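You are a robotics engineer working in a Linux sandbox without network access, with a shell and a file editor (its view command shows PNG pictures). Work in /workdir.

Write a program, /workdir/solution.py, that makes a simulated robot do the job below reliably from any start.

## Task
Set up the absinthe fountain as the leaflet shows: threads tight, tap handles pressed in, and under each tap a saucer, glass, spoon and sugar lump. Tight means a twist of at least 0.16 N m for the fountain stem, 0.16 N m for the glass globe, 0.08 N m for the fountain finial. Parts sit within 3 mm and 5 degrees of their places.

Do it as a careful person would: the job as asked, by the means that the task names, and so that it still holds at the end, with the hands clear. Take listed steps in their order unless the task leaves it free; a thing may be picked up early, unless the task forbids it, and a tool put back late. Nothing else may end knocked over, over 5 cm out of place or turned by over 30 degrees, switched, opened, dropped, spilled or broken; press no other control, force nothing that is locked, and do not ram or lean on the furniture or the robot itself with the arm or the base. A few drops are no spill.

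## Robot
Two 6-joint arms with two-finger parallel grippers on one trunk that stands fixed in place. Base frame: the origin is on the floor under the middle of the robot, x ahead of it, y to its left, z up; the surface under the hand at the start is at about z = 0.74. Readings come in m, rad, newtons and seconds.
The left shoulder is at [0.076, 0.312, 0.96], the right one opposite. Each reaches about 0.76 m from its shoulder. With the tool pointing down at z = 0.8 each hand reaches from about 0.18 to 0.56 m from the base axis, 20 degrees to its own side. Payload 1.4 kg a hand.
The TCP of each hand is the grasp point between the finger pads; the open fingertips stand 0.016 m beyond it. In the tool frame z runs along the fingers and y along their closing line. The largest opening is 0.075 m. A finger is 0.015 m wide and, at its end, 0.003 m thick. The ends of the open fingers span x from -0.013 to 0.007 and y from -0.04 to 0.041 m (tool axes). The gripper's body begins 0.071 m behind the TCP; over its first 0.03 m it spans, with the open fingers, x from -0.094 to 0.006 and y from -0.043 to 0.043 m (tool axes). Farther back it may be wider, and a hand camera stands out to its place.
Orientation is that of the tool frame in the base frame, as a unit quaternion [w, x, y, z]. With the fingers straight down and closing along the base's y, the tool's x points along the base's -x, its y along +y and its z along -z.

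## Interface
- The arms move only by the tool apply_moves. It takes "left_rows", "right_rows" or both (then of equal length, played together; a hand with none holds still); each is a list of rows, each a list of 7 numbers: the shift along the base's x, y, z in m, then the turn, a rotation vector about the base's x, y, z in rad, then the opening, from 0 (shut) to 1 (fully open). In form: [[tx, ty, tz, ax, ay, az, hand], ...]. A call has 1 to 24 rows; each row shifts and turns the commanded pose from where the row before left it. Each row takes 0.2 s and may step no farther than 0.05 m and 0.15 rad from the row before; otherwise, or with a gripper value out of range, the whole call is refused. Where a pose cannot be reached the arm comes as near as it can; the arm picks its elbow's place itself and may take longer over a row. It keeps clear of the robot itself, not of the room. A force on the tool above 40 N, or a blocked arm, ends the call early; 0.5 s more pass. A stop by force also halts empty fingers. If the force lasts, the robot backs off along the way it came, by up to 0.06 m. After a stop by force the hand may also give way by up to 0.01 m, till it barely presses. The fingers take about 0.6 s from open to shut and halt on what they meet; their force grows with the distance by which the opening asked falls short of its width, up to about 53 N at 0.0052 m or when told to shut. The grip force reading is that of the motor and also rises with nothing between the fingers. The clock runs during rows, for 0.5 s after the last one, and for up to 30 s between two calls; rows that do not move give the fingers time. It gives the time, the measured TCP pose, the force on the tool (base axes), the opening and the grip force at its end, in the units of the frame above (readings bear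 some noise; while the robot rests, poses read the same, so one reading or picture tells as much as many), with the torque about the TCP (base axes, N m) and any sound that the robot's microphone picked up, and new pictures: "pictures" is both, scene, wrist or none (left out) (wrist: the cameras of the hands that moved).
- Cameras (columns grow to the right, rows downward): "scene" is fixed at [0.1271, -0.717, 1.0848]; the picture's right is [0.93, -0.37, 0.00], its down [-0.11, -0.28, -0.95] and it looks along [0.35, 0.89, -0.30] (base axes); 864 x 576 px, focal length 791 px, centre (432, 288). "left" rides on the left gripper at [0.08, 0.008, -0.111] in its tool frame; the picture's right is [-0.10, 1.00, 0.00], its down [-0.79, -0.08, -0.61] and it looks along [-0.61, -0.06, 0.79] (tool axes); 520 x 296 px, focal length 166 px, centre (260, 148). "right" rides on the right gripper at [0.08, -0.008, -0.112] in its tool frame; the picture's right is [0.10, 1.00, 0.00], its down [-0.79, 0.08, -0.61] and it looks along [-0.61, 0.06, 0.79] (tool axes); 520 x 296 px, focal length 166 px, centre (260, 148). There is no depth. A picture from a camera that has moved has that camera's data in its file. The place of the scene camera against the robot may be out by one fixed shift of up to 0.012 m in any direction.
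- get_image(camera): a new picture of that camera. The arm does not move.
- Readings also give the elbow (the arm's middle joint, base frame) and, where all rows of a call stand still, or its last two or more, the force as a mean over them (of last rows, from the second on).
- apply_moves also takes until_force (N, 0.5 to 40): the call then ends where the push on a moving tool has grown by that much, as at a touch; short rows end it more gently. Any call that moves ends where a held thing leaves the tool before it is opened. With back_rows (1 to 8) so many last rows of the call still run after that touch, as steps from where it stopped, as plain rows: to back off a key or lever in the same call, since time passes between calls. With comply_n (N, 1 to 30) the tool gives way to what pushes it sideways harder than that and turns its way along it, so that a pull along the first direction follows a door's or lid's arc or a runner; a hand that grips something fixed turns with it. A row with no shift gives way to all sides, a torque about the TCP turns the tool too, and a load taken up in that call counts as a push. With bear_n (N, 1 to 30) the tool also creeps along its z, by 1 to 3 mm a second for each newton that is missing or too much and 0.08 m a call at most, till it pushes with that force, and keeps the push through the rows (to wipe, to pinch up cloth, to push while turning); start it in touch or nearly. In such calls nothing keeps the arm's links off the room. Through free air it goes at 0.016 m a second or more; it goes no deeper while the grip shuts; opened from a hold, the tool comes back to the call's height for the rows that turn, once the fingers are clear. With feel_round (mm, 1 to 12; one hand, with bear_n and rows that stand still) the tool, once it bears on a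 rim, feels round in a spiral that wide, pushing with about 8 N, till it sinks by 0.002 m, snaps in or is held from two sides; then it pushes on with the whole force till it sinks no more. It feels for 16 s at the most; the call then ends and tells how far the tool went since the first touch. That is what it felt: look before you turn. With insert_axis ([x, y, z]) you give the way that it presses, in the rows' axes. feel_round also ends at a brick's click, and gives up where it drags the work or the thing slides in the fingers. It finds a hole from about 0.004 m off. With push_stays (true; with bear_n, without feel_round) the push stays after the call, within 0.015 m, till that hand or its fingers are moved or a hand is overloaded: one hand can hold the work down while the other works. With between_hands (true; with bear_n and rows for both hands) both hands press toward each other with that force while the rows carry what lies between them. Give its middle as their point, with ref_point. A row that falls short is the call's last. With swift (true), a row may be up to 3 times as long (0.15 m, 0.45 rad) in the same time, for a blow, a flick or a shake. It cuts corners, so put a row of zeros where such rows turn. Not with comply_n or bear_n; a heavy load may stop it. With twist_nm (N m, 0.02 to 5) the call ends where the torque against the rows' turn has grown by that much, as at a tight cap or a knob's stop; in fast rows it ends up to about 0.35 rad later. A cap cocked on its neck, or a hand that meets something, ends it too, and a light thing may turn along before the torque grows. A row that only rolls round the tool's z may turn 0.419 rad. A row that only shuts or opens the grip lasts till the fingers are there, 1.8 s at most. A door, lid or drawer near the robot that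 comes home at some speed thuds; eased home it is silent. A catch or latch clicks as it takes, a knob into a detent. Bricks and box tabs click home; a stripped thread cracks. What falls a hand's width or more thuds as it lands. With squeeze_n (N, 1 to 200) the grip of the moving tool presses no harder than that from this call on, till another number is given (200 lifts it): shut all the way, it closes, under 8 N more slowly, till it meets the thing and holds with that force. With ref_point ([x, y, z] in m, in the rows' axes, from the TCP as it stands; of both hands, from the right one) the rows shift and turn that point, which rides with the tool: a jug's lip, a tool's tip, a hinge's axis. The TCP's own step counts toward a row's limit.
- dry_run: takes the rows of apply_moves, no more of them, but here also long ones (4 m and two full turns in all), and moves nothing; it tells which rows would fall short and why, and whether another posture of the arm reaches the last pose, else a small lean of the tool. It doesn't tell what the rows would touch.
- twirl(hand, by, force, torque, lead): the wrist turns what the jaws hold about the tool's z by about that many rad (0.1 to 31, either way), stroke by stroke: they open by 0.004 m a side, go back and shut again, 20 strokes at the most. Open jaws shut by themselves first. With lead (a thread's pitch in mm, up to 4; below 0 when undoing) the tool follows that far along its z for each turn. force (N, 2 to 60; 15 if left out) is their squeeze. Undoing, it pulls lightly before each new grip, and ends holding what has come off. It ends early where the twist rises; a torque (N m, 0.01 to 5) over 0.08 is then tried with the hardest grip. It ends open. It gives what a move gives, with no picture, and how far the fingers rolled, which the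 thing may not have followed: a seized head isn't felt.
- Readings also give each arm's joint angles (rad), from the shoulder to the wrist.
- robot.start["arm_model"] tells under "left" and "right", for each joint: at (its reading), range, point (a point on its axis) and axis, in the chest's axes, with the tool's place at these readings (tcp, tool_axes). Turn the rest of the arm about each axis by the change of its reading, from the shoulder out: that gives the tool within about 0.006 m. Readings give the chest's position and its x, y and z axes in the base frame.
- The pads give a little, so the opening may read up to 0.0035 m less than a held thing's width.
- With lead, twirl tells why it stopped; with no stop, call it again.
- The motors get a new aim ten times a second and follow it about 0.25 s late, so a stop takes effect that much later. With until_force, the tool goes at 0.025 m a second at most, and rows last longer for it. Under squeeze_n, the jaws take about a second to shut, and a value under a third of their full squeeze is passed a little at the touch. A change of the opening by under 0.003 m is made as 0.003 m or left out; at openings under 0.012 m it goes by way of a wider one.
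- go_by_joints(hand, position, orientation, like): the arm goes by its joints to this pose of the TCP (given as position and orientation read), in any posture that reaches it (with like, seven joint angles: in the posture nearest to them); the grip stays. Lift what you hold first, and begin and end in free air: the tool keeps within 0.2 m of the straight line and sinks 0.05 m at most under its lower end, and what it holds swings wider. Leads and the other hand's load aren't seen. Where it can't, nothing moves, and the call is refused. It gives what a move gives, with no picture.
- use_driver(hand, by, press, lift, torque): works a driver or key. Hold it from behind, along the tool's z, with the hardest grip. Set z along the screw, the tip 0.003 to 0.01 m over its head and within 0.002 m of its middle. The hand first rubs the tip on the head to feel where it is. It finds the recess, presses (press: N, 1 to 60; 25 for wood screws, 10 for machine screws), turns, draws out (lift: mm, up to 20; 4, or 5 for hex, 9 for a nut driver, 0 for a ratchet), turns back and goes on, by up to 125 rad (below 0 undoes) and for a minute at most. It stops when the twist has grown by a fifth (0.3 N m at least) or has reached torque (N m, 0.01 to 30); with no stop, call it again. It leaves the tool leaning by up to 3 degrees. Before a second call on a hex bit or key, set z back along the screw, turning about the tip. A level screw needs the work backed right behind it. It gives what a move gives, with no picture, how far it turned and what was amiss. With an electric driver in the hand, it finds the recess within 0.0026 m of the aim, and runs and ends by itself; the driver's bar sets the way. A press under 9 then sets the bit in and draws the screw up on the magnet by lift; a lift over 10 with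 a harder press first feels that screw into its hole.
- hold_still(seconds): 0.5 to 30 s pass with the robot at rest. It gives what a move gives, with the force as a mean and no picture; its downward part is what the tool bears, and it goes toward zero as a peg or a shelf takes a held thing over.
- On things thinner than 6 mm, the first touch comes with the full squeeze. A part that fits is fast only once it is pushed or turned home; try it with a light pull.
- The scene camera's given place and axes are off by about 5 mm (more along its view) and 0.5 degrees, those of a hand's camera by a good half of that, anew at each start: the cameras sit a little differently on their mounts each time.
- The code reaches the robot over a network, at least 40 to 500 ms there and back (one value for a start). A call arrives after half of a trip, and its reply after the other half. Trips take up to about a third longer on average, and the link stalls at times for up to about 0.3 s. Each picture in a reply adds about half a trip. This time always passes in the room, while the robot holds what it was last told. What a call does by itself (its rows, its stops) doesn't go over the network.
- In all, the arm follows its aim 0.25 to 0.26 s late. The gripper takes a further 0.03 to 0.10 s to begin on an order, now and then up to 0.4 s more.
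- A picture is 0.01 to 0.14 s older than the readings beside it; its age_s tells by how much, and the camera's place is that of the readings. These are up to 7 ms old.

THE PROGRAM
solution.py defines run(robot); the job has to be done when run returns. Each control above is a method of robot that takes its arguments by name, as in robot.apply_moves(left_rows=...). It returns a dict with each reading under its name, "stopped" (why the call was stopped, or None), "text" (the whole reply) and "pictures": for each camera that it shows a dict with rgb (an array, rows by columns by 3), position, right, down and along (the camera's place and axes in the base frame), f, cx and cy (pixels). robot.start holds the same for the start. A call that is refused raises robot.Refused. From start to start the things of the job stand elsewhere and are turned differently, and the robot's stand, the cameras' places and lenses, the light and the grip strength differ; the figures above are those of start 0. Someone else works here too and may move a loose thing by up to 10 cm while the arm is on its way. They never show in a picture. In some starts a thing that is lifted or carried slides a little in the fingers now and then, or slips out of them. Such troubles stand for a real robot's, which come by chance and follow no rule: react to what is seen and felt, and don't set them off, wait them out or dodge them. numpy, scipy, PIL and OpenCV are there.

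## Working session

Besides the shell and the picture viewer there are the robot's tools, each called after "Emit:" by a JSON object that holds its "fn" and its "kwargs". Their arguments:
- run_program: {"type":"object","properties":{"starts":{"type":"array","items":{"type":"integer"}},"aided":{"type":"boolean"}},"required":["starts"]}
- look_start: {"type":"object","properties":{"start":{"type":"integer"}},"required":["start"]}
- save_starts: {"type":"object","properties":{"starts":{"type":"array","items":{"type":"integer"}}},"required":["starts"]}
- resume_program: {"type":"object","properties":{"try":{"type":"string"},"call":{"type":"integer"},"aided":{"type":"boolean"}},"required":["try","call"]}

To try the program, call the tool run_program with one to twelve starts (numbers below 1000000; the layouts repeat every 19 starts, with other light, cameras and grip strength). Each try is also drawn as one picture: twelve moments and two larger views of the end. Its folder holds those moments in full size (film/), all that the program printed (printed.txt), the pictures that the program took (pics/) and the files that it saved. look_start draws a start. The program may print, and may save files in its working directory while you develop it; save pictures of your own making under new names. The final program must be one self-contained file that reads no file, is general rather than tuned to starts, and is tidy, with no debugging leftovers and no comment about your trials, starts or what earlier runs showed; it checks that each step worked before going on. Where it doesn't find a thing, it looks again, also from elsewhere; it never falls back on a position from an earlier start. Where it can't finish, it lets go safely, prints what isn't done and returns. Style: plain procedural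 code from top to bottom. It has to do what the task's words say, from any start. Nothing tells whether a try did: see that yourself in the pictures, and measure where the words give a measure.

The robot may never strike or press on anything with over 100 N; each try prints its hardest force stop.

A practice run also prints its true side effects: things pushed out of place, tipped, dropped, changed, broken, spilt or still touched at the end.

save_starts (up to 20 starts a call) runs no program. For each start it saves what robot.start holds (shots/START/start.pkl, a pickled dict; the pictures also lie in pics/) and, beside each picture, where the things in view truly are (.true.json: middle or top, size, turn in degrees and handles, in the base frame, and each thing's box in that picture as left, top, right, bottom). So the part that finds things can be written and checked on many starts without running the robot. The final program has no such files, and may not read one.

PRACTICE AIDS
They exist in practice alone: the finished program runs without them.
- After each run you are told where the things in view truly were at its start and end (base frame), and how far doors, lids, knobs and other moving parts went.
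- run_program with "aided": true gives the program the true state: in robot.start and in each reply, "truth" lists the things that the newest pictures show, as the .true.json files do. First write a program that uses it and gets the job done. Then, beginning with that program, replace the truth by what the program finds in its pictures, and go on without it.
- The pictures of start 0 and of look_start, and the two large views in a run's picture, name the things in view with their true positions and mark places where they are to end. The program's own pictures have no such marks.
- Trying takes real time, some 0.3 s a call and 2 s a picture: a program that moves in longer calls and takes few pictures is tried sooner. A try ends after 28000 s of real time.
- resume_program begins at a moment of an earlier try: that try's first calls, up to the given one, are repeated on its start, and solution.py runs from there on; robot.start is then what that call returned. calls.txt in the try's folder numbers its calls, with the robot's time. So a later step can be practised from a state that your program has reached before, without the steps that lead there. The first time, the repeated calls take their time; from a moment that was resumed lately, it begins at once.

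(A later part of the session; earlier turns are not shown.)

```bash
cd /workdir; wc -l src/*.py; cat src/head.py src/parts.py
```

```text
   184 src/arm.py
   120 src/calib.py
   258 src/find.py
   272 src/grip.py
   314 src/handle.py
    14 src/head.py
   133 src/job.py
   102 src/kin.py
   164 src/look.py
    88 src/parts.py
   217 src/plan.py
    36 src/seats.py
   197 src/sight.py
   162 src/solid.py
    46 src/survey.py
  2307 total
"""Sets up the absinthe fountain with two arms, guided by the hand cameras."""
from itertools import product
from types import SimpleNamespace as Bag

import cv2
import numpy as np
from scipy import linalg, ndimage, sparse
from scipy.spatial import ConvexHull
from scipy.spatial.transform import Rotation

cv2.setNumThreads(1)
rad = np.radians
norm = np.linalg.norm
rng = np.random.default_rng(0)
GOLD, STEEL, GLASS, WHITE, WOOD, RED, BLUE, BLACK, GREY = range(9)
ALONG_X = (0, 90, 0)
FINGER_CORNERS = [(x, y, z) for z, back, thick in ((16, -9, 3), (-40, -60, 19), (-52, -94, 24), (-68, -94, 24))
                  for x in (6, back) for y in (0, thick)]
FINGERS = {side: shape(hull(np.multiply(FINGER_CORNERS, (1, side, 1)), GREY)) for side in (1, -1)}
HAND_BODY = shape(block((-94, -45, -100), (4, 45, -66), GREY), rod(32, -170, -100, GREY, at(-44)))


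def hand_parts(opening):
    return [(form, at(y=500 * side * opening)) for side, form in FINGERS.items()] + [(HAND_BODY, np.eye(4))]


def tap(side):
    turn = at(turn=(0, 0, 90 - 90 * side))
    return [rod(4.9, 15, 79, GOLD, turn @ at(z=9.2, turn=ALONG_X)),
            lathe([(0, 0), (7.4, 0), (9.3, 3), (9.3, 22.4), (5.8, 22.4), (4.8, 21.4), (4.8, 8), (0, 8)], GOLD, turn @ at(86)),
            rod(3, 93, 111, GOLD, turn @ at(z=9.5, turn=ALONG_X)),
            rod(3, -1, 11, GOLD, turn @ at(111, 0, 9.2, (0, 135, 0))),
            rod(3, -11.8, 3, GOLD, turn @ at(118))]


def edgeless(piece):
    piece.links = piece.links[:0]
    return piece


def part(*pieces, folds=0, mass=0.0, balance=None, rests=((0, 0, 0),)):
    """A kind of thing, upright as it is assembled.

    Folds counts its like turns about the upright (0: round), and balance is the height of its centre of weight in mm.
    Rests are the ways it lies on the table, each a tilt and a spin in degrees and the height of its support in mm.
    """
    form = shape(*pieces, folds=folds, mass=mass, rests=[])
    form.weight_at = form.skin.mean(0) if balance is None else balance / 1000 * EZ
    for tilt, spin, height in rests:
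        turned = at(turn=(0, tilt, 0)) @ at(turn=(0, 0, spin))
        low = carry(turned, form.links[:, 0])[:, 2].min()
        form.rests.append(pose(p=np.r_[-carry(turned, form.centre)[:2], height / 1000 - low]) @ turned)
    return form


SHAPES = {
    "leaflet": part(block((0, -210, 0), (2, 210, 304), WHITE, at(z=1, turn=(0, 30, 0))),
                    edgeless(block((2, -210, 0), (192, 210, 1), GREY)),
                    edgeless(hull([(x, y, z) for x, z in ((4, 0), (124, 208), (192, 0)) for y in (-126, 126)], GREY)), folds=1),
    "plinth": part(block((-175, -62.5, 0), (175, 62.5, 20), WHITE),
                   lathe([(0, 20), (3.7, 20), (3.7, 30.5), (2.9, 31.5), (2.9, 33), (0, 33)], GOLD),
                   *[lathe([(36.2, 17), (37.2, 17), (37.2, 20), (36.2, 20)], STEEL, at(x), solid=False) for x in (-117.5, 117.5)],
                   folds=2),
    "stem": part(lathe([(4.4, 0), (22.9, 0), (22.9, 5), (15.7, 10), (10.9, 18), (8.9, 30), (9.2, 50), (13.4, 70), (15.5, 90),
                        (13.3, 110), (9.9, 135), (8.5, 160), (8.3, 190), (14.4, 200), (14.4, 210), (4.2, 210), (4.2, 237), (3, 240),
                        (0, 240), (0, 14), (4.4, 14)], GOLD), mass=0.46, balance=96, rests=((0, 0, 0), (92.4, 0, 0))),
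    "bar": part(lathe([(5.2, 0), (15.5, 0), (17.8, 3.5), (17.8, 15), (16.3, 18.4), (5.2, 18.4)], GOLD), *tap(1), *tap(-1),
                folds=2, mass=0.19, rests=((0, 0, 19.7),)),
    "bar stand": part(block((-60, -23.5, 0), (60, 23.5, 15.3), WOOD), rod(15.8, 15.3, 31.5, WOOD), folds=2),
    "washer": part(lathe([(5.4, 0), (15.9, 0), (15.9, 3), (5.4, 3)], RED), mass=0.003, rests=((0, 0, 16), (0, 0, 0))),
    "washer stand": part(lathe([(0, 0), (21.8, 0), (21.8, 6), (8.7, 6), (8.7, 16), (4, 16), (4, 23), (0, 23)], WOOD)),
    "globe": part(lathe([(5, 0), (25, 0), (25, 4), (21, 7), (29, 16), (0, 16), (0, 12), (5, 12)], GOLD),
                  lathe([(29, 16), (42, 30), (52.5, 52), (55, 72), (50.5, 98), (40.5, 116), (31, 129), (33, 140), (30, 140),
                         (28, 128), (37.5, 114.5), (47.3, 97), (51.7, 72), (49.3, 53), (39.5, 32), (28, 20)], GLASS, inside_from=15),
                  mass=0.43, balance=52, rests=((0, 0, 0), (66, 0, 0))),
    "handle": part(lathe([(0, 0), (3.7, 0), (4.5, 1), (4.5, 13.7), (7.9, 13.7), (7.9, 17), (0, 17)], GOLD),
                   block((-10.8, -2.7, 17), (10.8, 2.7, 35), BLACK), folds=2, mass=0.015, rests=((105, 90, 0), (0, 0, 4.3))),
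    "holder": part(block((-51.5, -20, 0), (51.5, 20, 18), WOOD), folds=2),
    "guard": part(lathe([(0, 0), (25, 0), (25, 3), (2.9, 4.5), (2.9, 101), (6.7, 101), (6.7, 112.6), (0, 112.6)], STEEL), mass=0.06),
    "lid": part(lathe([(0, 0), (27.8, 0), (27.8, 7.6), (36.2, 7.6), (36.2, 15.6), (28, 21.5), (14, 26.6), (2.2, 28), (2.2, 36.6),
                       (0, 36.6)], GOLD), mass=0.14),
    "finial": part(lathe([(2.4, 0), (9.1, 0), (9.1, 3.2), (6.6, 7), (10.8, 12.2), (10.8, 22.5), (4.7, 30), (0, 33), (0, 10),
                          (2.4, 10)], GOLD), mass=0.04, rests=((90, 0, 0), (0, 0, 0))),
    "saucer": part(lathe([(0, 0), (34.5, 0), (35.5, 5), (50, 15.6), (48.6, 17.8), (33.5, 7.5), (32.5, 4.3), (0, 4.3)], WHITE),
                   lathe([(50, 15.6), (52.3, 15.6), (52.3, 18.2), (48.6, 18.2)], BLUE), mass=0.12),
    "glass": part(lathe([(0, 0), (30.5, 0), (30.5, 2), (6.5, 7), (5.8, 25), (14.5, 36), (20.6, 50), (18.8, 61), (26, 78),
                         (30.5, 100), (34, 124.5), (32, 124.5), (24, 78), (17, 50), (0, 38)], GLASS, inside_from=11), mass=0.21),
    "spoon": part(slab([(47.5, 0), (19.7, 21), (-27.4, 21), (-42.7, 4.6), (-42.7, -4.6), (-27.4, -21), (19.7, -21)], 0, 2, STEEL),
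                  slab([(-40, 4.6), (-108, 6.6), (-111.3, 3), (-111.3, -3), (-108, -6.6), (-40, -4.6)], 0, 2, STEEL),
                  folds=1, mass=0.025, rests=((0, 0, 12), (0, 0, 0))),
    "rack": part(block((40, -75, 0), (50, 75, 12), WOOD), block((-50, -75, 0), (-40, 75, 12), WOOD),
                 block((-42, -8, 0), (42, 8, 4), WOOD), folds=2),
    "sugar": part(block((-7.8, -7.8, 0), (7.8, 7.8, 16), WHITE), folds=4, mass=0.004, rests=((0, 0, 4), (0, 0, 0))),
    "dish": part(lathe([(0, 0), (34.4, 0), (39, 7.5), (37, 8.2), (32.6, 4), (0, 4)], STEEL)),
}
SHAPES["crowned lid"] = part(*SHAPES["lid"].pieces, Bag(**{**vars(SHAPES["finial"].pieces[0]), "place": at(z=28)}), mass=0.18)
BALL = part(lathe([(56 * np.sin(a), 56 - 56 * np.cos(a)) for a in np.linspace(0, np.pi, 13)], GLASS), rests=((0, 0, 0), (0, 0, 13)))
KEEP_OFF = shape(block((-130, -130, -200), (130, 130, 0), GREY))
TABLE_HALF = np.array([0.25, 0.6])
TABLE = shape(block((-250, -600, -30), (250, 600, 0), GREY))
SURROUNDINGS = shape(block((-250, -1300, -300), (250, 600, 0), GREY), block((252, -1500, -300), (600, 1500, 900), GREY),
                     block((218, -1500, 70), (260, 1500, 115), GREY), block((-250, -1300, 0), (250, -680, 200), GREY))
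```

```bash
cd /workdir; cat src/arm.py src/look.py
```

```text
STIFFNESS = np.array([80.0, 80.0, 80.0, 10.0, 10.0, 10.0])
STICTION = np.array([2.5, 3.5, 3.5, 3.5, 3.0, 2.5]) * 1e-3
LINK_MASSES = [(1, 1.47, (0, 0, 0.132)), (2, 0.98, (0.12, 0, 0.054)), (3, 0.47, (0.06, 0, 0)),
               (4, 0.4, (0, 0, 0)), (5, 0.7, (-0.035, 0, -0.09))]
MAX_GAP = 0.075
MAX_LAG = 0.075

S = Bag(robot=None, now=None, table=None, aim={}, gap={}, sag={}, held={}, offset={}, flex={}, mount={}, things={}, fields={}, grips={},
        adrift=set())


class Trouble(Exception):
    """A step did not go as planned and has to be tried again."""


class Impasse(Exception):
    """A step cannot be done."""


def jacobian(hand, q, point=None):
    """Turn (first three rows) and shift of a point riding on the tool, for each joint."""
    frames, s = links(hand, q), SIDE[hand]
    point = frames[5][..., :3, 3] if point is None else point
    axes = np.stack([k * f[..., :3, i] for f, i, k in zip(frames, (2, 1, 1, 1, 2, 2), (-s, 1, 1, 1, s, -s))], -2)
    origins = np.stack([frames[k][..., :3, 3] for k in (0, 1, 2, 3, 4, 4)], -2)
    return np.swapaxes(np.concatenate([axes, np.cross(axes, point[..., None, :] - origins)], -1), -1, -2)


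def own_torque(hand, q):
    frames, torque = links(hand, q), np.zeros(np.shape(q))
    for k, mass, centre in LINK_MASSES:
        torque[..., :k + 1] -= 9.81 * mass * jacobian(hand, q, carry(frames[k], np.array(centre, float)))[..., 5, :k + 1]
    return torque


def weight_torque(hand, q, form, places):
    return -9.81 * form.mass * jacobian(hand, q, carry(places, form.weight_at))[..., 5, :]


def load_torque(hand, q):
    held = S.held[hand]
    return weight_torque(hand, q, held.shape, fk(hand, q) @ held.in_hand) if held else np.zeros(np.shape(q))


def told_joints(hand, q, torque):
    """The joint command at which the true angles are q, under outside torques."""
    return q - S.offset[hand] - S.flex[hand] * (own_torque(hand, q - S.offset[hand]) + torque) - torque / STIFFNESS


def read_joints(hand):
    q = np.array(S.now[hand + "_joint angles"])[JOINTS]
    J = jacobian(hand, q)[3:]
    return q + J.T @ np.linalg.solve(J @ J.T + 0.05 * np.eye(3), S.now[hand + "_position"] - fk(hand, q)[:3, 3])


def borne_torque(hand):
    """The torques that bend an arm now: its own weight, and what holds the joints off their command."""
    q = read_joints(hand)
    return own_torque(hand, q) + STIFFNESS * (q - aimed(hand))


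def joints(hand):
    return read_joints(hand) + S.offset[hand] + S.flex[hand] * borne_torque(hand)


def tool(hand):
    return fk(hand, joints(hand))


def gap(hand):
    return S.now[hand + "_finger_gap"]


def call(name, **arguments):
    S.now = getattr(S.robot, name)(**arguments)
    return S.now


def motor_aim(hand, q, push=0.0, point=None):
    """The joint command that holds the true joint angles q against the load, and pushes down at a point."""
    return told_joints(hand, q, load_torque(hand, q) + push * jacobian(hand, q, point)[..., 5, :]) + S.sag[hand]


def rows_to(hand, aims, gaps):
    """Rows that lead to joint commands, rounded as the robot rounds them, and the commanded pose after them."""
    T, rows = S.aim[hand], []
    for goal, opening in zip(fk(hand, np.clip(aims, Q_LOW + 0.02, Q_HIGH - 0.02)), np.broadcast_to(gaps, len(aims))):
        shift, turn = np.round([goal[:3, 3] - T[:3, 3], rotvec(goal[:3, :3] @ T[:3, :3].T)], 4)
        rows.append([*shift, *turn, np.clip(opening / MAX_GAP, 0, 1)])
        T = pose(rot(turn) @ T[:3, :3], T[:3, 3] + shift)
    return np.array(rows).tolist(), T


def let_go(thing):
    thing.pose, thing.since = tool(thing.hand) @ thing.in_hand, S.now["clock"]
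    S.held[thing.hand] = thing.hand = None


def lose(thing, why):
    thing.lost, thing.absent = True, bool(thing.hand)
    if thing.hand:
        let_go(thing)
    raise Trouble(f"the {thing.name} {why}")


def send(hand, aims, gaps=None, **options):
    """Plays a list of joint commands, one for each row; tells why it stopped early, if it did."""
    gaps = S.gap[hand] if gaps is None else np.asarray(gaps, float)
    rows, T = rows_to(hand, np.atleast_2d(aims), gaps)
    call("apply_moves", **{hand + "_rows": rows}, pictures="none", **options)
    S.aim[hand], S.gap[hand] = T, float(np.ravel(gaps)[-1])
    stopped, held = S.now["stopped"] or "fell short" * ("short" in S.now["text"]), S.held[hand]
    if stopped:
        q = read_joints(hand)
        S.aim[hand], S.sag[hand] = fk(hand, q - S.now[hand + "_force"] @ jacobian(hand, q)[3:] / STIFFNESS), np.zeros(6)
        S.adrift.add(hand)
    if held and ("left the tool" in stopped or gap(hand) < min(0.4 * held.grip.width, 0.004)):
        lose(held, "slipped out of the fingers")
    return stopped


def find_aim(hand):
    """A stop resets an arm's command; in free air that command can be told from where the arm hangs."""
    if hand in S.adrift:
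        q = read_joints(hand)
        S.aim[hand] = fk(hand, q - load_torque(hand, q) / STIFFNESS)
        S.adrift.remove(hand)


def held_back(hand, point):
    """How far a point on the tool is kept from where the command and the load would put it."""
    q = read_joints(hand)
    return jacobian(hand, q, carry(fk(hand, q), point))[3:] @ (aimed(hand) + load_torque(hand, q) / STIFFNESS - q)


def aimed(hand):
    return ik(hand, S.aim[hand])[0]


def follow(hand, path, speed=1.0, push=0.0, point=None):
    """Moves through true joint angles, easing in and out; speed 1 is about 0.17 m a second."""
    path = np.concatenate([aimed(hand)[None], motor_aim(hand, np.atleast_2d(path), push, point)])
    fine = np.concatenate([np.linspace(a, b, 12, endpoint=False) for a, b in zip(path, path[1:])] + [path[-1:]])
    T = fk(hand, fine)
    turn = np.linalg.norm(rotvec(T[1:, :3, :3] @ np.swapaxes(T[:-1, :3, :3], 1, 2)), axis=1)
    cost = np.maximum(np.linalg.norm(np.diff(T[:, :3, 3], axis=0), axis=1) / 0.034, turn / 0.135)
    far = np.r_[0, np.cumsum(np.maximum(cost, np.abs(np.diff(fine, axis=0)).max(1) / 0.16) + 1e-9)] / speed
    legs = int(np.ceil(far[-1] / 21))
    for leg in range(legs):
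        count = int(np.ceil(far[-1] / legs)) + 2
        pace = np.minimum(1, np.minimum(np.arange(1, count + 1), np.arange(count, 0, -1)) / 2.5)
        at = (leg + np.cumsum(pace) / pace.sum()) * far[-1] / legs
        aims = np.stack([np.interp(at, far, fine[:, j]) for j in range(6)], 1)
        step = np.diff(np.r_[aimed(hand)[None], aims], axis=0)
        stopped = send(hand, aims + STICTION * np.tanh(np.cumsum(step[::-1], 0)[::-1] / 0.004) * (speed < 0.6))
        if stopped:
            return stopped
    return None


def nudge(hand, goal, point, step):
    """Adds a step to the joint command, and with it what a point that rides on the tool still lacks of its place at the goal."""
    q = joints(hand)
    here = carry(fk(hand, q), point)
    J = jacobian(hand, q, here)[3:]
    lack = carry(fk(hand, goal), point) - here - J @ step
    step = step + np.r_[np.linalg.solve(J[:, :3].T @ J[:, :3] + 0.002 * np.eye(3), 0.9 * J[:, :3].T @ lack), 0, 0, 0]
    send(hand, [aimed(hand) + np.clip(step, -0.04, 0.04)] * 2)


def settle(hand, goal, point=np.zeros(3), tolerance=0.0008, tries=7):
    """Brings a point that rides on the tool precisely to where it is at the goal's true joint angles; gives up if something is in the way."""
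    for turn in range(tries):
        q = joints(hand)
        miss, step = carry(fk(hand, goal), point) - carry(fk(hand, q), point), (goal - q) * (np.abs(goal - q) > 0.012)
        if norm(miss) < tolerance * (1 + turn / 10) and np.abs(step).max() < 0.025:
            break
        if held_back(hand, point) @ unit(miss) > 0.011:
            log("  settle blocked", miss * 1000, held_back(hand, point) * 1000, felt(hand))  # dev
            follow(hand, q, 0.25)
            return False
        nudge(hand, goal, point, step)
    S.sag[hand] = S.sag[hand] + aimed(hand) - motor_aim(hand, goal)
    return True
LEAST_SUPPORT = {"glass": 0.11, "globe": 0.1, "sugar": 0.18, "saucer": 0.18, "spoon": 0.18}


def look(hand):
    send(hand, [aimed(hand)])
    return snap(hand)


def viewpoint(hand, point, rise, shun=(), skip=(), near=0.12, facing=(), count=6000):
    """Joint angles at which a hand's camera has a clear, near view of a point, or None.

    It looks down by about the angle of rise and across the shunned directions, and keeps off the other arm at the joint angles it faces.
    """
    bearing = np.arctan2(point[1] - 0.3 * SIDE[hand], point[0] - 0.06)
    R = aim(bearing + rng.uniform(-1.5, 1.5, count), rng.uniform(-0.4, 1.9, count), rng.normal(size=count) * 0.6)
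    ray = unit(np.c_[rng.uniform(-0.9, 0.9, count), rng.uniform(-0.55, 0, count), np.ones(count)]) * near * 4 ** rng.uniform(size=(count, 1))
    T = pose(R, point - (R @ carry(S.mount[hand], ray)[..., None])[..., 0])
    q, reach = solve(hand, T)
    eyes = carry(T, S.mount[hand][:3, 3])
    ways = unit(eyes - point)
    cost = np.log(norm(ray, axis=1)) + np.abs(np.arcsin(ways[:, 2]) - rise) + 0.6 * norm(ray[:, :2] / ray[:, 2:] + (0, 0.25), axis=1) + 0.3 * posture_cost(q, reach)
    cost += sum(1.2 * np.maximum(ways @ unit(way), 0) ** 2 for way in shun)
    others = [arm_balls(other(hand), angles, gap(other(hand))) for angles in [joints(other(hand)), *facing]]
    skip = (*skip, *[thing.name for thing in S.held.values() if thing])
    order = np.nonzero(reach > 0.02)[0]
    for some in np.array_split(order[np.argsort(cost[order])], len(order) // 80 + 1):
        line = point + (eyes[some, None] - point) * np.linspace(0.12, 0.9, 16)[:, None]
        some = some[np.minimum(room_for(line, 0.0, skip), room_between(line, 0.0, others[0])) > 0.004] if len(some) else some
        if len(some):
            balls = arm_balls(hand, q[some], gap(hand))
            clear = (clearance(hand, q[some]) > 0.025) & (np.min([room_between(balls, RADII, arm) for arm in others], 0) > 0.04)
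            if clear.any():
                return q[some[clear][0]]
    return None


def resting(thing, shift=0.003):
    """The guess that a thing rests where it was last seen."""
    tilt, turn = (0.004, 0.03) if thing.parent or thing.kind == "plinth" else (0.01 if thing.pose[:3, 2] @ up() > 0.99 else 0.03, 0.1)
    return guess(thing.shape, thing.pose, doubt(thing.pose, shift, 0.0012, tilt, turn, up()), [thing.name])


def holding(thing, start=None):
    """The guess that a thing is still in the hand, though it may have turned about the closing line and slid between the pads."""
    start = thing.in_hand if start is None else start
    A = np.kron(np.eye(2), start[:3, :3].T)
    A[3:, :3] = np.cross(thing.grip.contact, start[:3, :3]).T
    return guess(thing.shape, start, A @ np.diag(np.square([0.015, 0.03, 0.015, 0.002, 0.001, 0.002])) @ A.T, [thing.name], thing.hand)


def borne_out(thing, result):
    """Whether the newest pictures that show enough of a fitted thing agree with it."""
    shown = result.counts >= 15
    newest = shown & (result.times > result.times[shown].max(initial=0) - 2)
    return not shown.any() or min(result.support, 1.4 * result.each[newest].max()) > LEAST_SUPPORT.get(thing.kind, 0.22)


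def difference(form, a, b):
    """How far apart (m) and how turned (rad) two places of a shape are, leaving out what its symmetry hides."""
    off = inv(a) @ b
    spin, span = np.arctan2(off[1, 0] - off[0, 1], off[0, 0] + off[1, 1]), 2 * np.pi / max(form.folds, 1)
    tilt = np.arccos(np.clip(off[2, 2], -1, 1))
    return norm(carry(off, form.centre) - form.centre), np.hypot(tilt, ((spin + span / 2) % span - span / 2) * (form.folds > 0))


def shift_thing(thing, place):
    """Sets a thing's place, and takes along what is mounted on it."""
    for child in [t for t in S.things.values() if t.parent is thing]:
        shift_thing(child, place @ inv(thing.pose) @ child.pose)
    thing.pose = place


def check_place(thing, views, shift=0.003):
    """Fits a resting thing anew."""
    result = fit([resting(thing, shift)], views, (shift + 0.001, shift, 0.002, 0.001, 0.0005, 0.0003))
    note("place", thing, result, views)  # dev
    if borne_out(thing, result):
        shift_thing(thing, result.place)
    elif not (thing.parent and GLASS in thing.shape.paints):
        lose(family(thing)[-1], "is not where it was")


def hold_scan(thing, views):
    """Likely ways for a thing to sit in the fingers after it has turned and slid, each with how far-fetched it is."""
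    contact, down = carry(thing.in_hand, thing.grip.contact), -unit(up() @ tool(thing.hand)[:3, :3] * (1, 0, 1))
    turns = np.linspace(-1.3, 1.3, 2 * int(np.clip(thing.shape.size / 0.0025, 12, 24)) + 1)
    side = np.linspace(-1, 1, 41) * min(0.04, thing.shape.size)
    slides = np.stack(np.meshgrid(side, 0, side, indexing="ij"), -1)[:, 0]
    starts = [turn_about(contact, turn * EY) @ thing.in_hand for turn in turns]
    sums = np.array([sum(edge_scores(view, thing.shape, view.tools[thing.hand] @ start, slides @ view.tools[thing.hand][:3, :3].T, 70)
                         for view in views) for start in starts])
    odd = 0.03 * np.abs(turns)[:, None, None] + 0.3 * norm(slides, axis=-1) + 1.5 * norm(slides - np.maximum(slides @ down, 0)[..., None] * down, axis=-1)
    scores = sums[:, 0] / (sums[:, 1] + 3000) - 0.6 * odd
    peaks = np.argwhere(scores == ndimage.maximum_filter(scores, 5))
    return [(shifted(starts[k], slides[i, j]), odd[k, i, j]) for k, i, j in peaks[np.argsort(-scores[tuple(peaks.T)])[:6]]]


def check_hold(thing, views):
    """Finds how a thing sits in the hand."""
    grip, contact = thing.grip, carry(thing.in_hand, thing.grip.contact)
    result = fit([holding(thing)], views, (0.005, 0.003, 0.002, 0.001, 0.0005, 0.0003))
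    note("hold", thing, result, views)  # dev
    loosened = abs(gap(thing.hand) - grip.width) > 0.0006
    if loosened or result.support < 0.33:
        tries = [(fit([holding(thing, start)], views, (0.003, 0.002, 0.001, 0.0005, 0.0003)), odd) for start, odd in hold_scan(thing, views)]
        merit, best = max(((t.support * min(1, t.counts.sum() / 40) - odd, t) for t, odd in tries), key=lambda pair: pair[0])
        if merit > (1.05 if loosened else 1.25) * result.support + 0.01:
            note("hold again", thing, best, views)  # dev
            result = best
    thing.in_hand, grip.contact, grip.width = result.place, carry(inv(result.place), contact), gap(thing.hand)
    grip.opening = min(max(grip.opening, grip.width + 0.007), MAX_GAP)


def glance(point, count, height=None, skip=()):
    """New pictures of a point from several sides; the hands keep clear of whatever may stand round it up to a height."""
    views, ways = [], []
    hands = sorted(HANDS, key=lambda hand: (bool(S.held[hand]), abs(point[1] - 0.3 * SIDE[hand])))
    for rise in np.resize([0.8, 1.2, 0.6] if height else [0.4, 0.8], count):
        add_thing("unknown", KEEP_OFF, pose(S.table[:3, :3], point + (height or 0) * up())).absent = not height
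        goals = ((hand, viewpoint(hand, point, rise, ways, ["unknown", *skip], 0.18 if height else 0.14)) for hand in hands)
        hand, goal = next(((hand, goal) for hand, goal in goals if goal is not None), (None, None))
        del S.things["unknown"]
        path = hand and plan_route(hand, goal, 0.04)
        if path is not None:
            go(hand, path)
            views.append(look(hand))
            ways.append(views[-1].pose[:3, 3] - point)
    return views


def find_bar(bar):
    """Finds how the tap bar is turned on the stem."""
    views = glance(middle(bar), 3, skip=[t.name for t in S.things.values() if family(t)[-1] is family(bar)[-1]])
    places = bar.pose @ pose(axis_turn(2, rad(np.arange(-90, 90, 2))))
    sums = np.array([sum(edge_scores(view, bar.shape, place, np.zeros((1, 3)), 100)[:, 0] for view in views) + np.zeros(2) for place in places])
    S.fields.clear()
    shift_thing(bar, places[(sums[:, 0] / (sums[:, 1] + 3000)).argmax()])
    check_place(bar, views, 0.002)


def relocate(thing):
    """Looks for a lost thing round its last place, and then farther and farther off."""
    spot, views = carry(inv(S.table), middle(thing))[:2], []
    members = [t.name for t in S.things.values() if family(t)[-1] is thing]
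    for hand in HANDS:
        if not S.held[hand]:
            park(hand)
    for reach in (0.12, 0.25, 1.3)[min(thing.misses // 2, 2):]:
        low, high = np.clip([spot - reach, spot + reach], -TABLE_HALF - 0.02, TABLE_HALF + 0.02)
        xs, ys = (np.linspace(a, b, 2 * int(np.ceil((b - a) / 0.26)) + 1)[1::2] for a, b in zip(low, high))
        for y, x in product(ys, xs):
            views += glance(carry(S.table, np.array([x, y, 0.02])), 4 if reach < 0.2 else 2, min(2 * thing.shape.size, 0.15) - 0.02, members)
        for thorough in (False, True)[:1 + (reach < 0.2)]:
            result = search(thing.kind, views, low, high, members, thorough)
            S.fields.clear()
            if result:  # dev
                note("found %.2f" % result.score, thing, result, best_views(views, carry(result.start, thing.shape.centre), 8))  # dev
            if result and result.score > 1.3 * LEAST_SUPPORT.get(thing.kind, 0.22):
                shift_thing(thing, min(like_places(thing.shape, result.place), key=lambda place: norm(place - thing.pose)))
                thing.lost, thing.absent, thing.misses = False, False, thing.misses + 1
                if "bar" in members[1:]:
                    find_bar(S.things["bar"])
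                return
    raise Impasse(f"the {thing.name} cannot be found")
```

```bash
cd /workdir; cat src/handle.py
```

```text
SQUEEZE = {"stem": 60, "bar": 40, "washer": 6, "globe": 35, "glass": 40, "sugar": 6}
TWIST_GRIP = {"stem": 1.4, "globe": 0.47, "finial": 1.0}


def joints_for(hand, T):
    q, reach = solve(hand, T)
    if np.min(reach) < -0.03:
        raise Trouble(f"a pose is out of the {hand} arm's reach")
    return q


def set_fingers(hand, opening, **options):
    send(hand, [aimed(hand)] * 3, opening, **options)


def reach_round(thing, hand, grip, way, from_afar=True):
    """Brings the open fingers round a thing, looking at it anew on the way there."""
    park(other(hand))
    thing.pose, S.gap[hand], views = way.place, grip.opening, []
    back = -(way.place @ grip.frame)[:3, 2]
    shifts = way.empty[-1] + np.array([0.05 * (back + up()), 0.07 * up(), 0.07 * back, 0.03 * (back + up())])
    q, reach = solve(hand, shifted(way.place @ grip.frame, shifts))
    for shift in [*shifts[(reach > 0) & (clearance(hand, q) > 0.02) & from_afar][:1], way.empty[-1]]:
        travel(hand, joints_for(hand, shifted(thing.pose @ grip.frame, shift)))
        views.append(look(hand))
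        check_place(thing, views)
        if norm(carry(thing.pose, grip.contact) - carry(way.place, grip.contact)) > 0.008 or difference(thing.shape, way.place, thing.pose)[1] > 0.12:
            raise Trouble(f"the {thing.name} lies otherwise than was thought")
    settle(hand, joints_for(hand, shifted(thing.pose @ grip.frame, way.empty[-1])), tolerance=0.0015)
    follow(hand, joints_for(hand, shifted(thing.pose @ grip.frame, np.r_[way.empty[::-1], [np.zeros(3)]])), 0.3)
    settle(hand, joints_for(hand, thing.pose @ grip.frame), tolerance=0.0015)
    check_place(thing, views + [snap(hand)], 0.002)
    settle(hand, joints_for(hand, thing.pose @ grip.frame))


def has_hold(hand, width):
    return max(width - 0.005, 0.4 * width) < gap(hand) < width + 0.005


def withdraw(hand, opening, shifts):
    """Opens the fingers and draws them straight away."""
    T = tool(hand)
    set_fingers(hand, opening)
    follow(hand, solve(hand, shifted(T, shifts))[0], 0.3)


def pick(thing, move):
    hand, grip = move.hand, move.grip
    reach_round(thing, hand, grip, move.start)
    set_fingers(hand, 0, squeeze_n=SQUEEZE.get(thing.kind, 30))
    log("  shut, expected %.1f" % (grip.width * 1000), felt(hand))  # dev
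    if not has_hold(hand, grip.width):
        withdraw(hand, grip.opening, move.start.empty)
        raise Trouble(f"the fingers did not close on the {thing.name}")
    T, grip.width = tool(hand), gap(hand)
    thing.in_hand = inv(T) @ thing.pose
    thing.in_hand[1, 3] -= carry(thing.in_hand, grip.contact)[1]
    thing.hand, thing.grip, thing.parent, S.held[hand] = hand, grip, None, thing
    follow(hand, solve(hand, shifted(T, move.start.loaded))[0], 0.3)
    check_hold(thing, [look(hand)])


def over(thing, place, heights):
    """Joint angles that hold a thing at heights over a place."""
    return joints_for(thing.hand, shifted(place, np.multiply.outer(heights, up())) @ inv(thing.in_hand))


def height_over(thing, place):
    return (world_pose(thing)[:3, 3] - place[:3, 3]) @ up()


def lower(thing, place, height, tolerance=0.0008):
    """Brings a held thing's foot straight up or down, and then precisely, to a height over a place; tells whether it met nothing."""
    follow(thing.hand, over(thing, place, np.linspace(height_over(thing, place), height, 5)[1:]), 0.25)
    return settle(thing.hand, over(thing, place, height), thing.in_hand[:3, 3], tolerance)


def lift_off(thing, place, height, why):
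    follow(thing.hand, over(thing, place, np.linspace(height_over(thing, place), height, 8)[1:]), 0.25)
    raise Trouble(f"the {thing.name} {why}")


def creep(thing, place, bottom):
    """Lowers a held thing in short, corrected steps till it is down at a height over a place or rests on something.

    It gives how far aside its foot was at the last free step.
    """
    top = height_over(thing, place)
    heights = np.linspace(top, bottom - 0.003, max(int((top - bottom) / 0.0017), 0) + 4)
    goals, foot = over(thing, place, heights), world_pose(thing)[:3, 3] - place[:3, 3]
    for last, goal, height in zip(goals, goals[1:], heights[1:]):
        free = height_over(thing, place)
        nudge(thing.hand, goal, thing.in_hand[:3, 3], goal - last)
        if height_over(thing, place) < free - 0.001:
            foot = world_pose(thing)[:3, 3] - place[:3, 3]
        if not bottom < height_over(thing, place) < height + 0.0035:
            break
    return foot - (foot @ up()) * up()


def feel_in(thing, place, mouth):
    """Dabs a held thing on the likeliest spots round its place till it sinks past the mouth; gives the place as it was felt, or None."""
    spots = 0.0013 * rng.normal(size=(400, 2)) @ S.table[:3, :2].T
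    odds, spot = np.ones(len(spots)), np.zeros(3)
    for _ in range(7):
        aside = spot + creep(thing, shifted(place, spot), mouth - 0.003)
        log("  dab", spot * 1000, aside * 1000, "h %.1f mouth %.1f" % (height_over(thing, place) * 1000, mouth * 1000), felt(thing.hand))  # dev
        if height_over(thing, place) < mouth - 0.0025:
            return shifted(place, (spot + aside * (thing.grip.contact[2] < 0.06)) / 2)
        odds *= 0.15 + 0.85 * ramp(norm(spots - aside, axis=1), 0.0007, 0.0016)
        spot = spots[((norm(spots - spots[:, None], axis=2) < 0.001) @ odds).argmax()]
        lower(thing, shifted(place, spot), height_over(thing, place) + 0.003)
    return None


def insert(thing, place, mouth):
    """Takes a held thing from just over the mouth down to its place; gives that place as it was felt."""
    felt_place = feel_in(thing, place, mouth)
    for height in [*np.arange(mouth - 0.018, 0.004, -0.025), 0]:
        if felt_place is not None and height_over(thing, place) > height + 0.002:
            follow(thing.hand, over(thing, felt_place, np.linspace(height_over(thing, place), height, 4)[1:]), 0.25)
            log("  at %.1f" % (height * 1000), (world_pose(thing)[:3, 3] - place[:3, 3]) * 1000, felt(thing.hand))  # dev
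            if height_over(thing, place) > height + 0.005:
                felt_place = feel_in(thing, felt_place, height_over(thing, place))
    if felt_place is None:
        lift_off(thing, place, mouth + 0.012, "did not go in")
    return felt_place


def release(thing, place, way):
    """Leaves a held thing at its place; the weight of a heavy one is handed over before the fingers open."""
    hand, q = thing.hand, over(thing, place, 0.0)
    let_go(thing)
    if thing.shape.mass > 0.1:
        follow(hand, q, 0.25)
    thing.pose = place
    withdraw(hand, thing.grip.opening, way.empty)


def hover(thing, way):
    """Carries a held thing to the top of its way down."""
    park(other(thing.hand))
    travel(thing.hand, over(thing, way.place, way.loaded[-1] @ up()), 0.8, 0.035)


def check_carried(thing, way, views):
    """Makes sure that a thing over its place still sits in the fingers as it did when its way was planned."""
    check_hold(thing, views)
    shift, turn = difference(thing.shape, way.in_hand, thing.in_hand)
    if shift > 0.008 or turn > 0.12:
        sunk = way.loaded[-1] @ up() - height_over(thing, way.place)
        follow(thing.hand, solve(thing.hand, shifted(tool(thing.hand), np.clip(sunk, 0, 0.03) * up()))[0], 0.3)
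        raise Trouble(f"the {thing.name} moved in the fingers")


def put_down(thing, way):
    hand = thing.hand
    hover(thing, way)
    check_carried(thing, way, [look(hand)])
    lower(thing, way.place, 0.0005, 0.0012)
    release(thing, way.place, way)
    check_place(thing, [look(hand)], 0.004)


def post_helper(thing, way, point, parent):
    """Brings the other hand's camera to where it sees a point across the view of the working hand; tells whether it could."""
    hand, helper = thing.hand, other(thing.hand)
    T = way.place @ inv(thing.in_hand)
    facing = solve(hand, shifted(T, np.array([np.zeros(3), way.empty[-1]])))[0]
    own = carry(tool(hand), S.mount[hand][:3, 3]) - point
    goal = viewpoint(helper, point, 0.35, [own, -own], [parent.name], facing=facing)
    if goal is not None:
        travel(helper, goal)
        send(helper, [aimed(helper)])
    return goal is not None


def align(thing, parent, views):
    """Fits a held thing and what it is to go on together, starting from several heights."""
    pairs = [(holding(thing), resting(parent)) for _ in range(3)]
    for (carried, base), lift in zip(pairs, (0, 0.003, -0.003)):
        carried.place = carried.start @ pose(p=lift * EZ)
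        fit([carried, base], views)
    carried, base = max(pairs, key=lambda pair: pair[0].support + pair[1].support)
    note("align", thing, carried, views); note("align", parent, base, views)  # dev
    if not borne_out(parent, base):
        lose(family(parent)[-1], "is not where it was")
    thing.in_hand = carried.place
    shift_thing(parent, base.place)


def inspect(thing, views):
    """Fits a thing that has been left on its seat; gives how far it is off sideways and upward (m), and turned (rad)."""
    parent = thing.parent
    for again in (False, True):
        if again:
            views = glance(middle(thing), 3, skip=[t.name for t in family(thing)])
        placed, base = guess(thing.shape, thing.pose, doubt(thing.pose, 0.003, 0.003, 0.04, 0.08, up()), [thing.name]), resting(parent, 0.001)
        fit([placed, base], views, (0.008, 0.006, 0.004, 0.002, 0.001, 0.0005, 0.0003)[0 if again else 2:])
        note("inspect", thing, placed, views); note("inspect", parent, base, views)  # dev
        if placed.counts.max(initial=0) >= 15 and borne_out(thing, placed):
            break
    else:
        if borne_out(parent, base) or not parent.parent:
            thing.parent = None
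        lose(family(thing)[-1], "is not where it was put")
    thing.pose = parent.pose @ inv(base.place) @ placed.place
    off = thing.pose[:3, 3] - (parent.pose @ thing.seat)[:3, 3]
    turned = difference(thing.shape, parent.pose @ thing.seat, thing.pose)[1]
    log("  off", off * 1000, "%.1f deg" % (turned * 57.3))  # dev
    return off - (off @ up()) * up(), off @ up(), turned


def press(thing, place):
    """Pushes a held thing home, harder each time till it snaps in; the push is taken off again within the same move."""
    hand, q = thing.hand, over(thing, place, 0.0)
    for force in FITTINGS[thing.kind].push * np.array([0.4, 0.55, 0.75, 1]):
        send(hand, [motor_aim(hand, q, share * force, place[:3, 3]) for share in np.interp(np.arange(1, 25), [0, 10, 15, 24], [0, 1, 1, 0.05])])
        log("  press", force, (world_pose(thing)[:3, 3] - place[:3, 3]) * 1000, felt(hand))  # dev
        if "snap" in S.now["text"] or "click" in S.now["text"]:
            break


def start_thread(thing, place, mouth):
    """Turns a held part onto its thread under a light push, and makes sure that a pull no longer lifts it; gives where it then stands."""
    hand, foot = thing.hand, place[:3, 3]
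    places = place @ pose(axis_turn(2, -np.linspace(0, 1, 9)))
    q = joints_for(hand, places @ inv(thing.in_hand))
    follow(hand, q, 0.3, 5 + 9.81 * thing.shape.mass, foot)
    low = height_over(thing, place)
    log("  turned", (world_pose(thing)[:3, 3] - place[:3, 3]) * 1000, felt(hand))  # dev
    follow(hand, q[-1], 0.25, -3.5, foot)
    log("  pulled", (world_pose(thing)[:3, 3] - place[:3, 3]) * 1000, felt(hand))  # dev
    if height_over(thing, place) > low + 0.003:
        lift_off(thing, places[-1], mouth + 0.012, "did not catch its thread")
    return places


def twist_on(thing, hand):
    """The twist with which a thing resists a clockwise turn; a high one is the mean of three readings."""
    twists = []
    while len(twists) < (3 if sum(twists) > 0.07 else 1):
        if twists:
            send(hand, [aimed(hand)])
        twists.append((S.now[hand + "_moment"] + np.cross(tool(hand)[:3, 3] - thing.pose[:3, 3], S.now[hand + "_force"])) @ up())
    return np.mean(twists)


def tighten(thing):
    """Screws a started part down, stroke by stroke, till it has twice stood firm against well over the twist that it needs.

    The fingers squeeze so lightly that they slip before the work is moved.
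    """
    how, stroke = FITTINGS[thing.kind], turning_grip(thing)
    hand, grip, twists, firm = stroke.hand, stroke.grip, [], 0
    log("===== tighten", thing.name, hand, "c%.1f" % stroke.cost, grip.contact * 1000, len(stroke.angles), "pitch %.0f" % np.degrees(np.arcsin(-grip.frame[2, 2])))  # dev
    reach_round(thing, hand, grip, stroke)
    push, seat = 10 if thing.kind == "finial" else 1, thing.parent.pose @ thing.seat
    for _ in range(int(40 / stroke.angles[-1])):
        slips = (np.array(twists) > 0.12).sum()
        set_fingers(hand, 0, squeeze_n=min(TWIST_GRIP[thing.kind] / grip.width * 1.06 ** min(slips, 8), 60))
        if not has_hold(hand, grip.width):
            break
        sink = np.clip(0.0002 * stroke.angles, 0, max(height_over(thing, seat), 0))
        q = joints_for(hand, thing.pose @ pose(axis_turn(2, -stroke.angles), -np.outer(sink, EZ)) @ grip.frame)
        for first in range(1, len(q), 2):
            last = min(first + 1, len(q) - 1)
            follow(hand, q[first:last + 1], 0.8, push, thing.pose[:3, 3])
            twists.append(twist_on(thing, hand))
            firm += twists[-1] > 1.25 * how.thread + np.clip(np.median(twists), 0, 0.05)
            if firm == 2:
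                break
        log("  stroke", " ".join("%.2f" % t for t in twists[-(last + 1) // 2:]), (tool(hand)[:3, 3] - fk(hand, q[last])[:3, 3]) * 1000, felt(hand))  # dev
        follow(hand, q[last], 0.25)
        thing.pose = shifted(thing.pose, -sink[last] * up())
        set_fingers(hand, grip.opening)
        follow(hand, joints_for(hand, thing.pose @ pose(axis_turn(2, -stroke.angles[last::-1])) @ grip.frame), 0.9)
        if firm == 2:
            break
        settle(hand, joints_for(hand, thing.pose @ grip.frame), tolerance=0.0015, tries=2)
    withdraw(hand, grip.opening, stroke.empty)
    if firm < 2:
        raise Trouble(f"the {thing.name} did not come tight")
    return [hand]


def mount(thing, parent, way):
    """Carries a held thing over its seat, lines it up by sight, and leaves it there; gives the hands that can see it."""
    how, hand = FITTINGS[thing.kind], thing.hand
    relative, mouth = inv(parent.pose) @ way.place, way.loaded[-1] @ up() - 0.012
    hover(thing, way)
    hands = [hand] + [other(hand)] * post_helper(thing, way, way.place[:3, 3] + (mouth + 0.004) * up(), parent)
    for height in (mouth + 0.004, mouth + 0.0029):
        views = [snap(each) for each in hands]
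        if height > mouth + 0.003 or abs(gap(hand) - thing.grip.width) > 0.0006:
            check_carried(thing, way, views)
        align(thing, parent, views)
        place = parent.pose @ relative
        settle(hand, over(thing, place, height_over(thing, place)), thing.in_hand[:3, 3], 0.002)
        if not lower(thing, place, height, 0.0006) and height_over(thing, place) > height + 0.003:
            lift_off(thing, place, mouth + 0.02, "met something over its seat")
    if how.feels:
        place = insert(thing, place, mouth)
    else:
        lower(thing, place, 0.0005)
    if how.push:
        place = shifted(place, -how.stop * up())
        press(thing, place)
    if how.thread:
        park(other(hand))
        places = start_thread(thing, place, mouth)
        place, way.empty = places[-1], way.empty @ (places[-1] @ inv(place))[:3, :3].T
    release(thing, place, way)
    return hands
```

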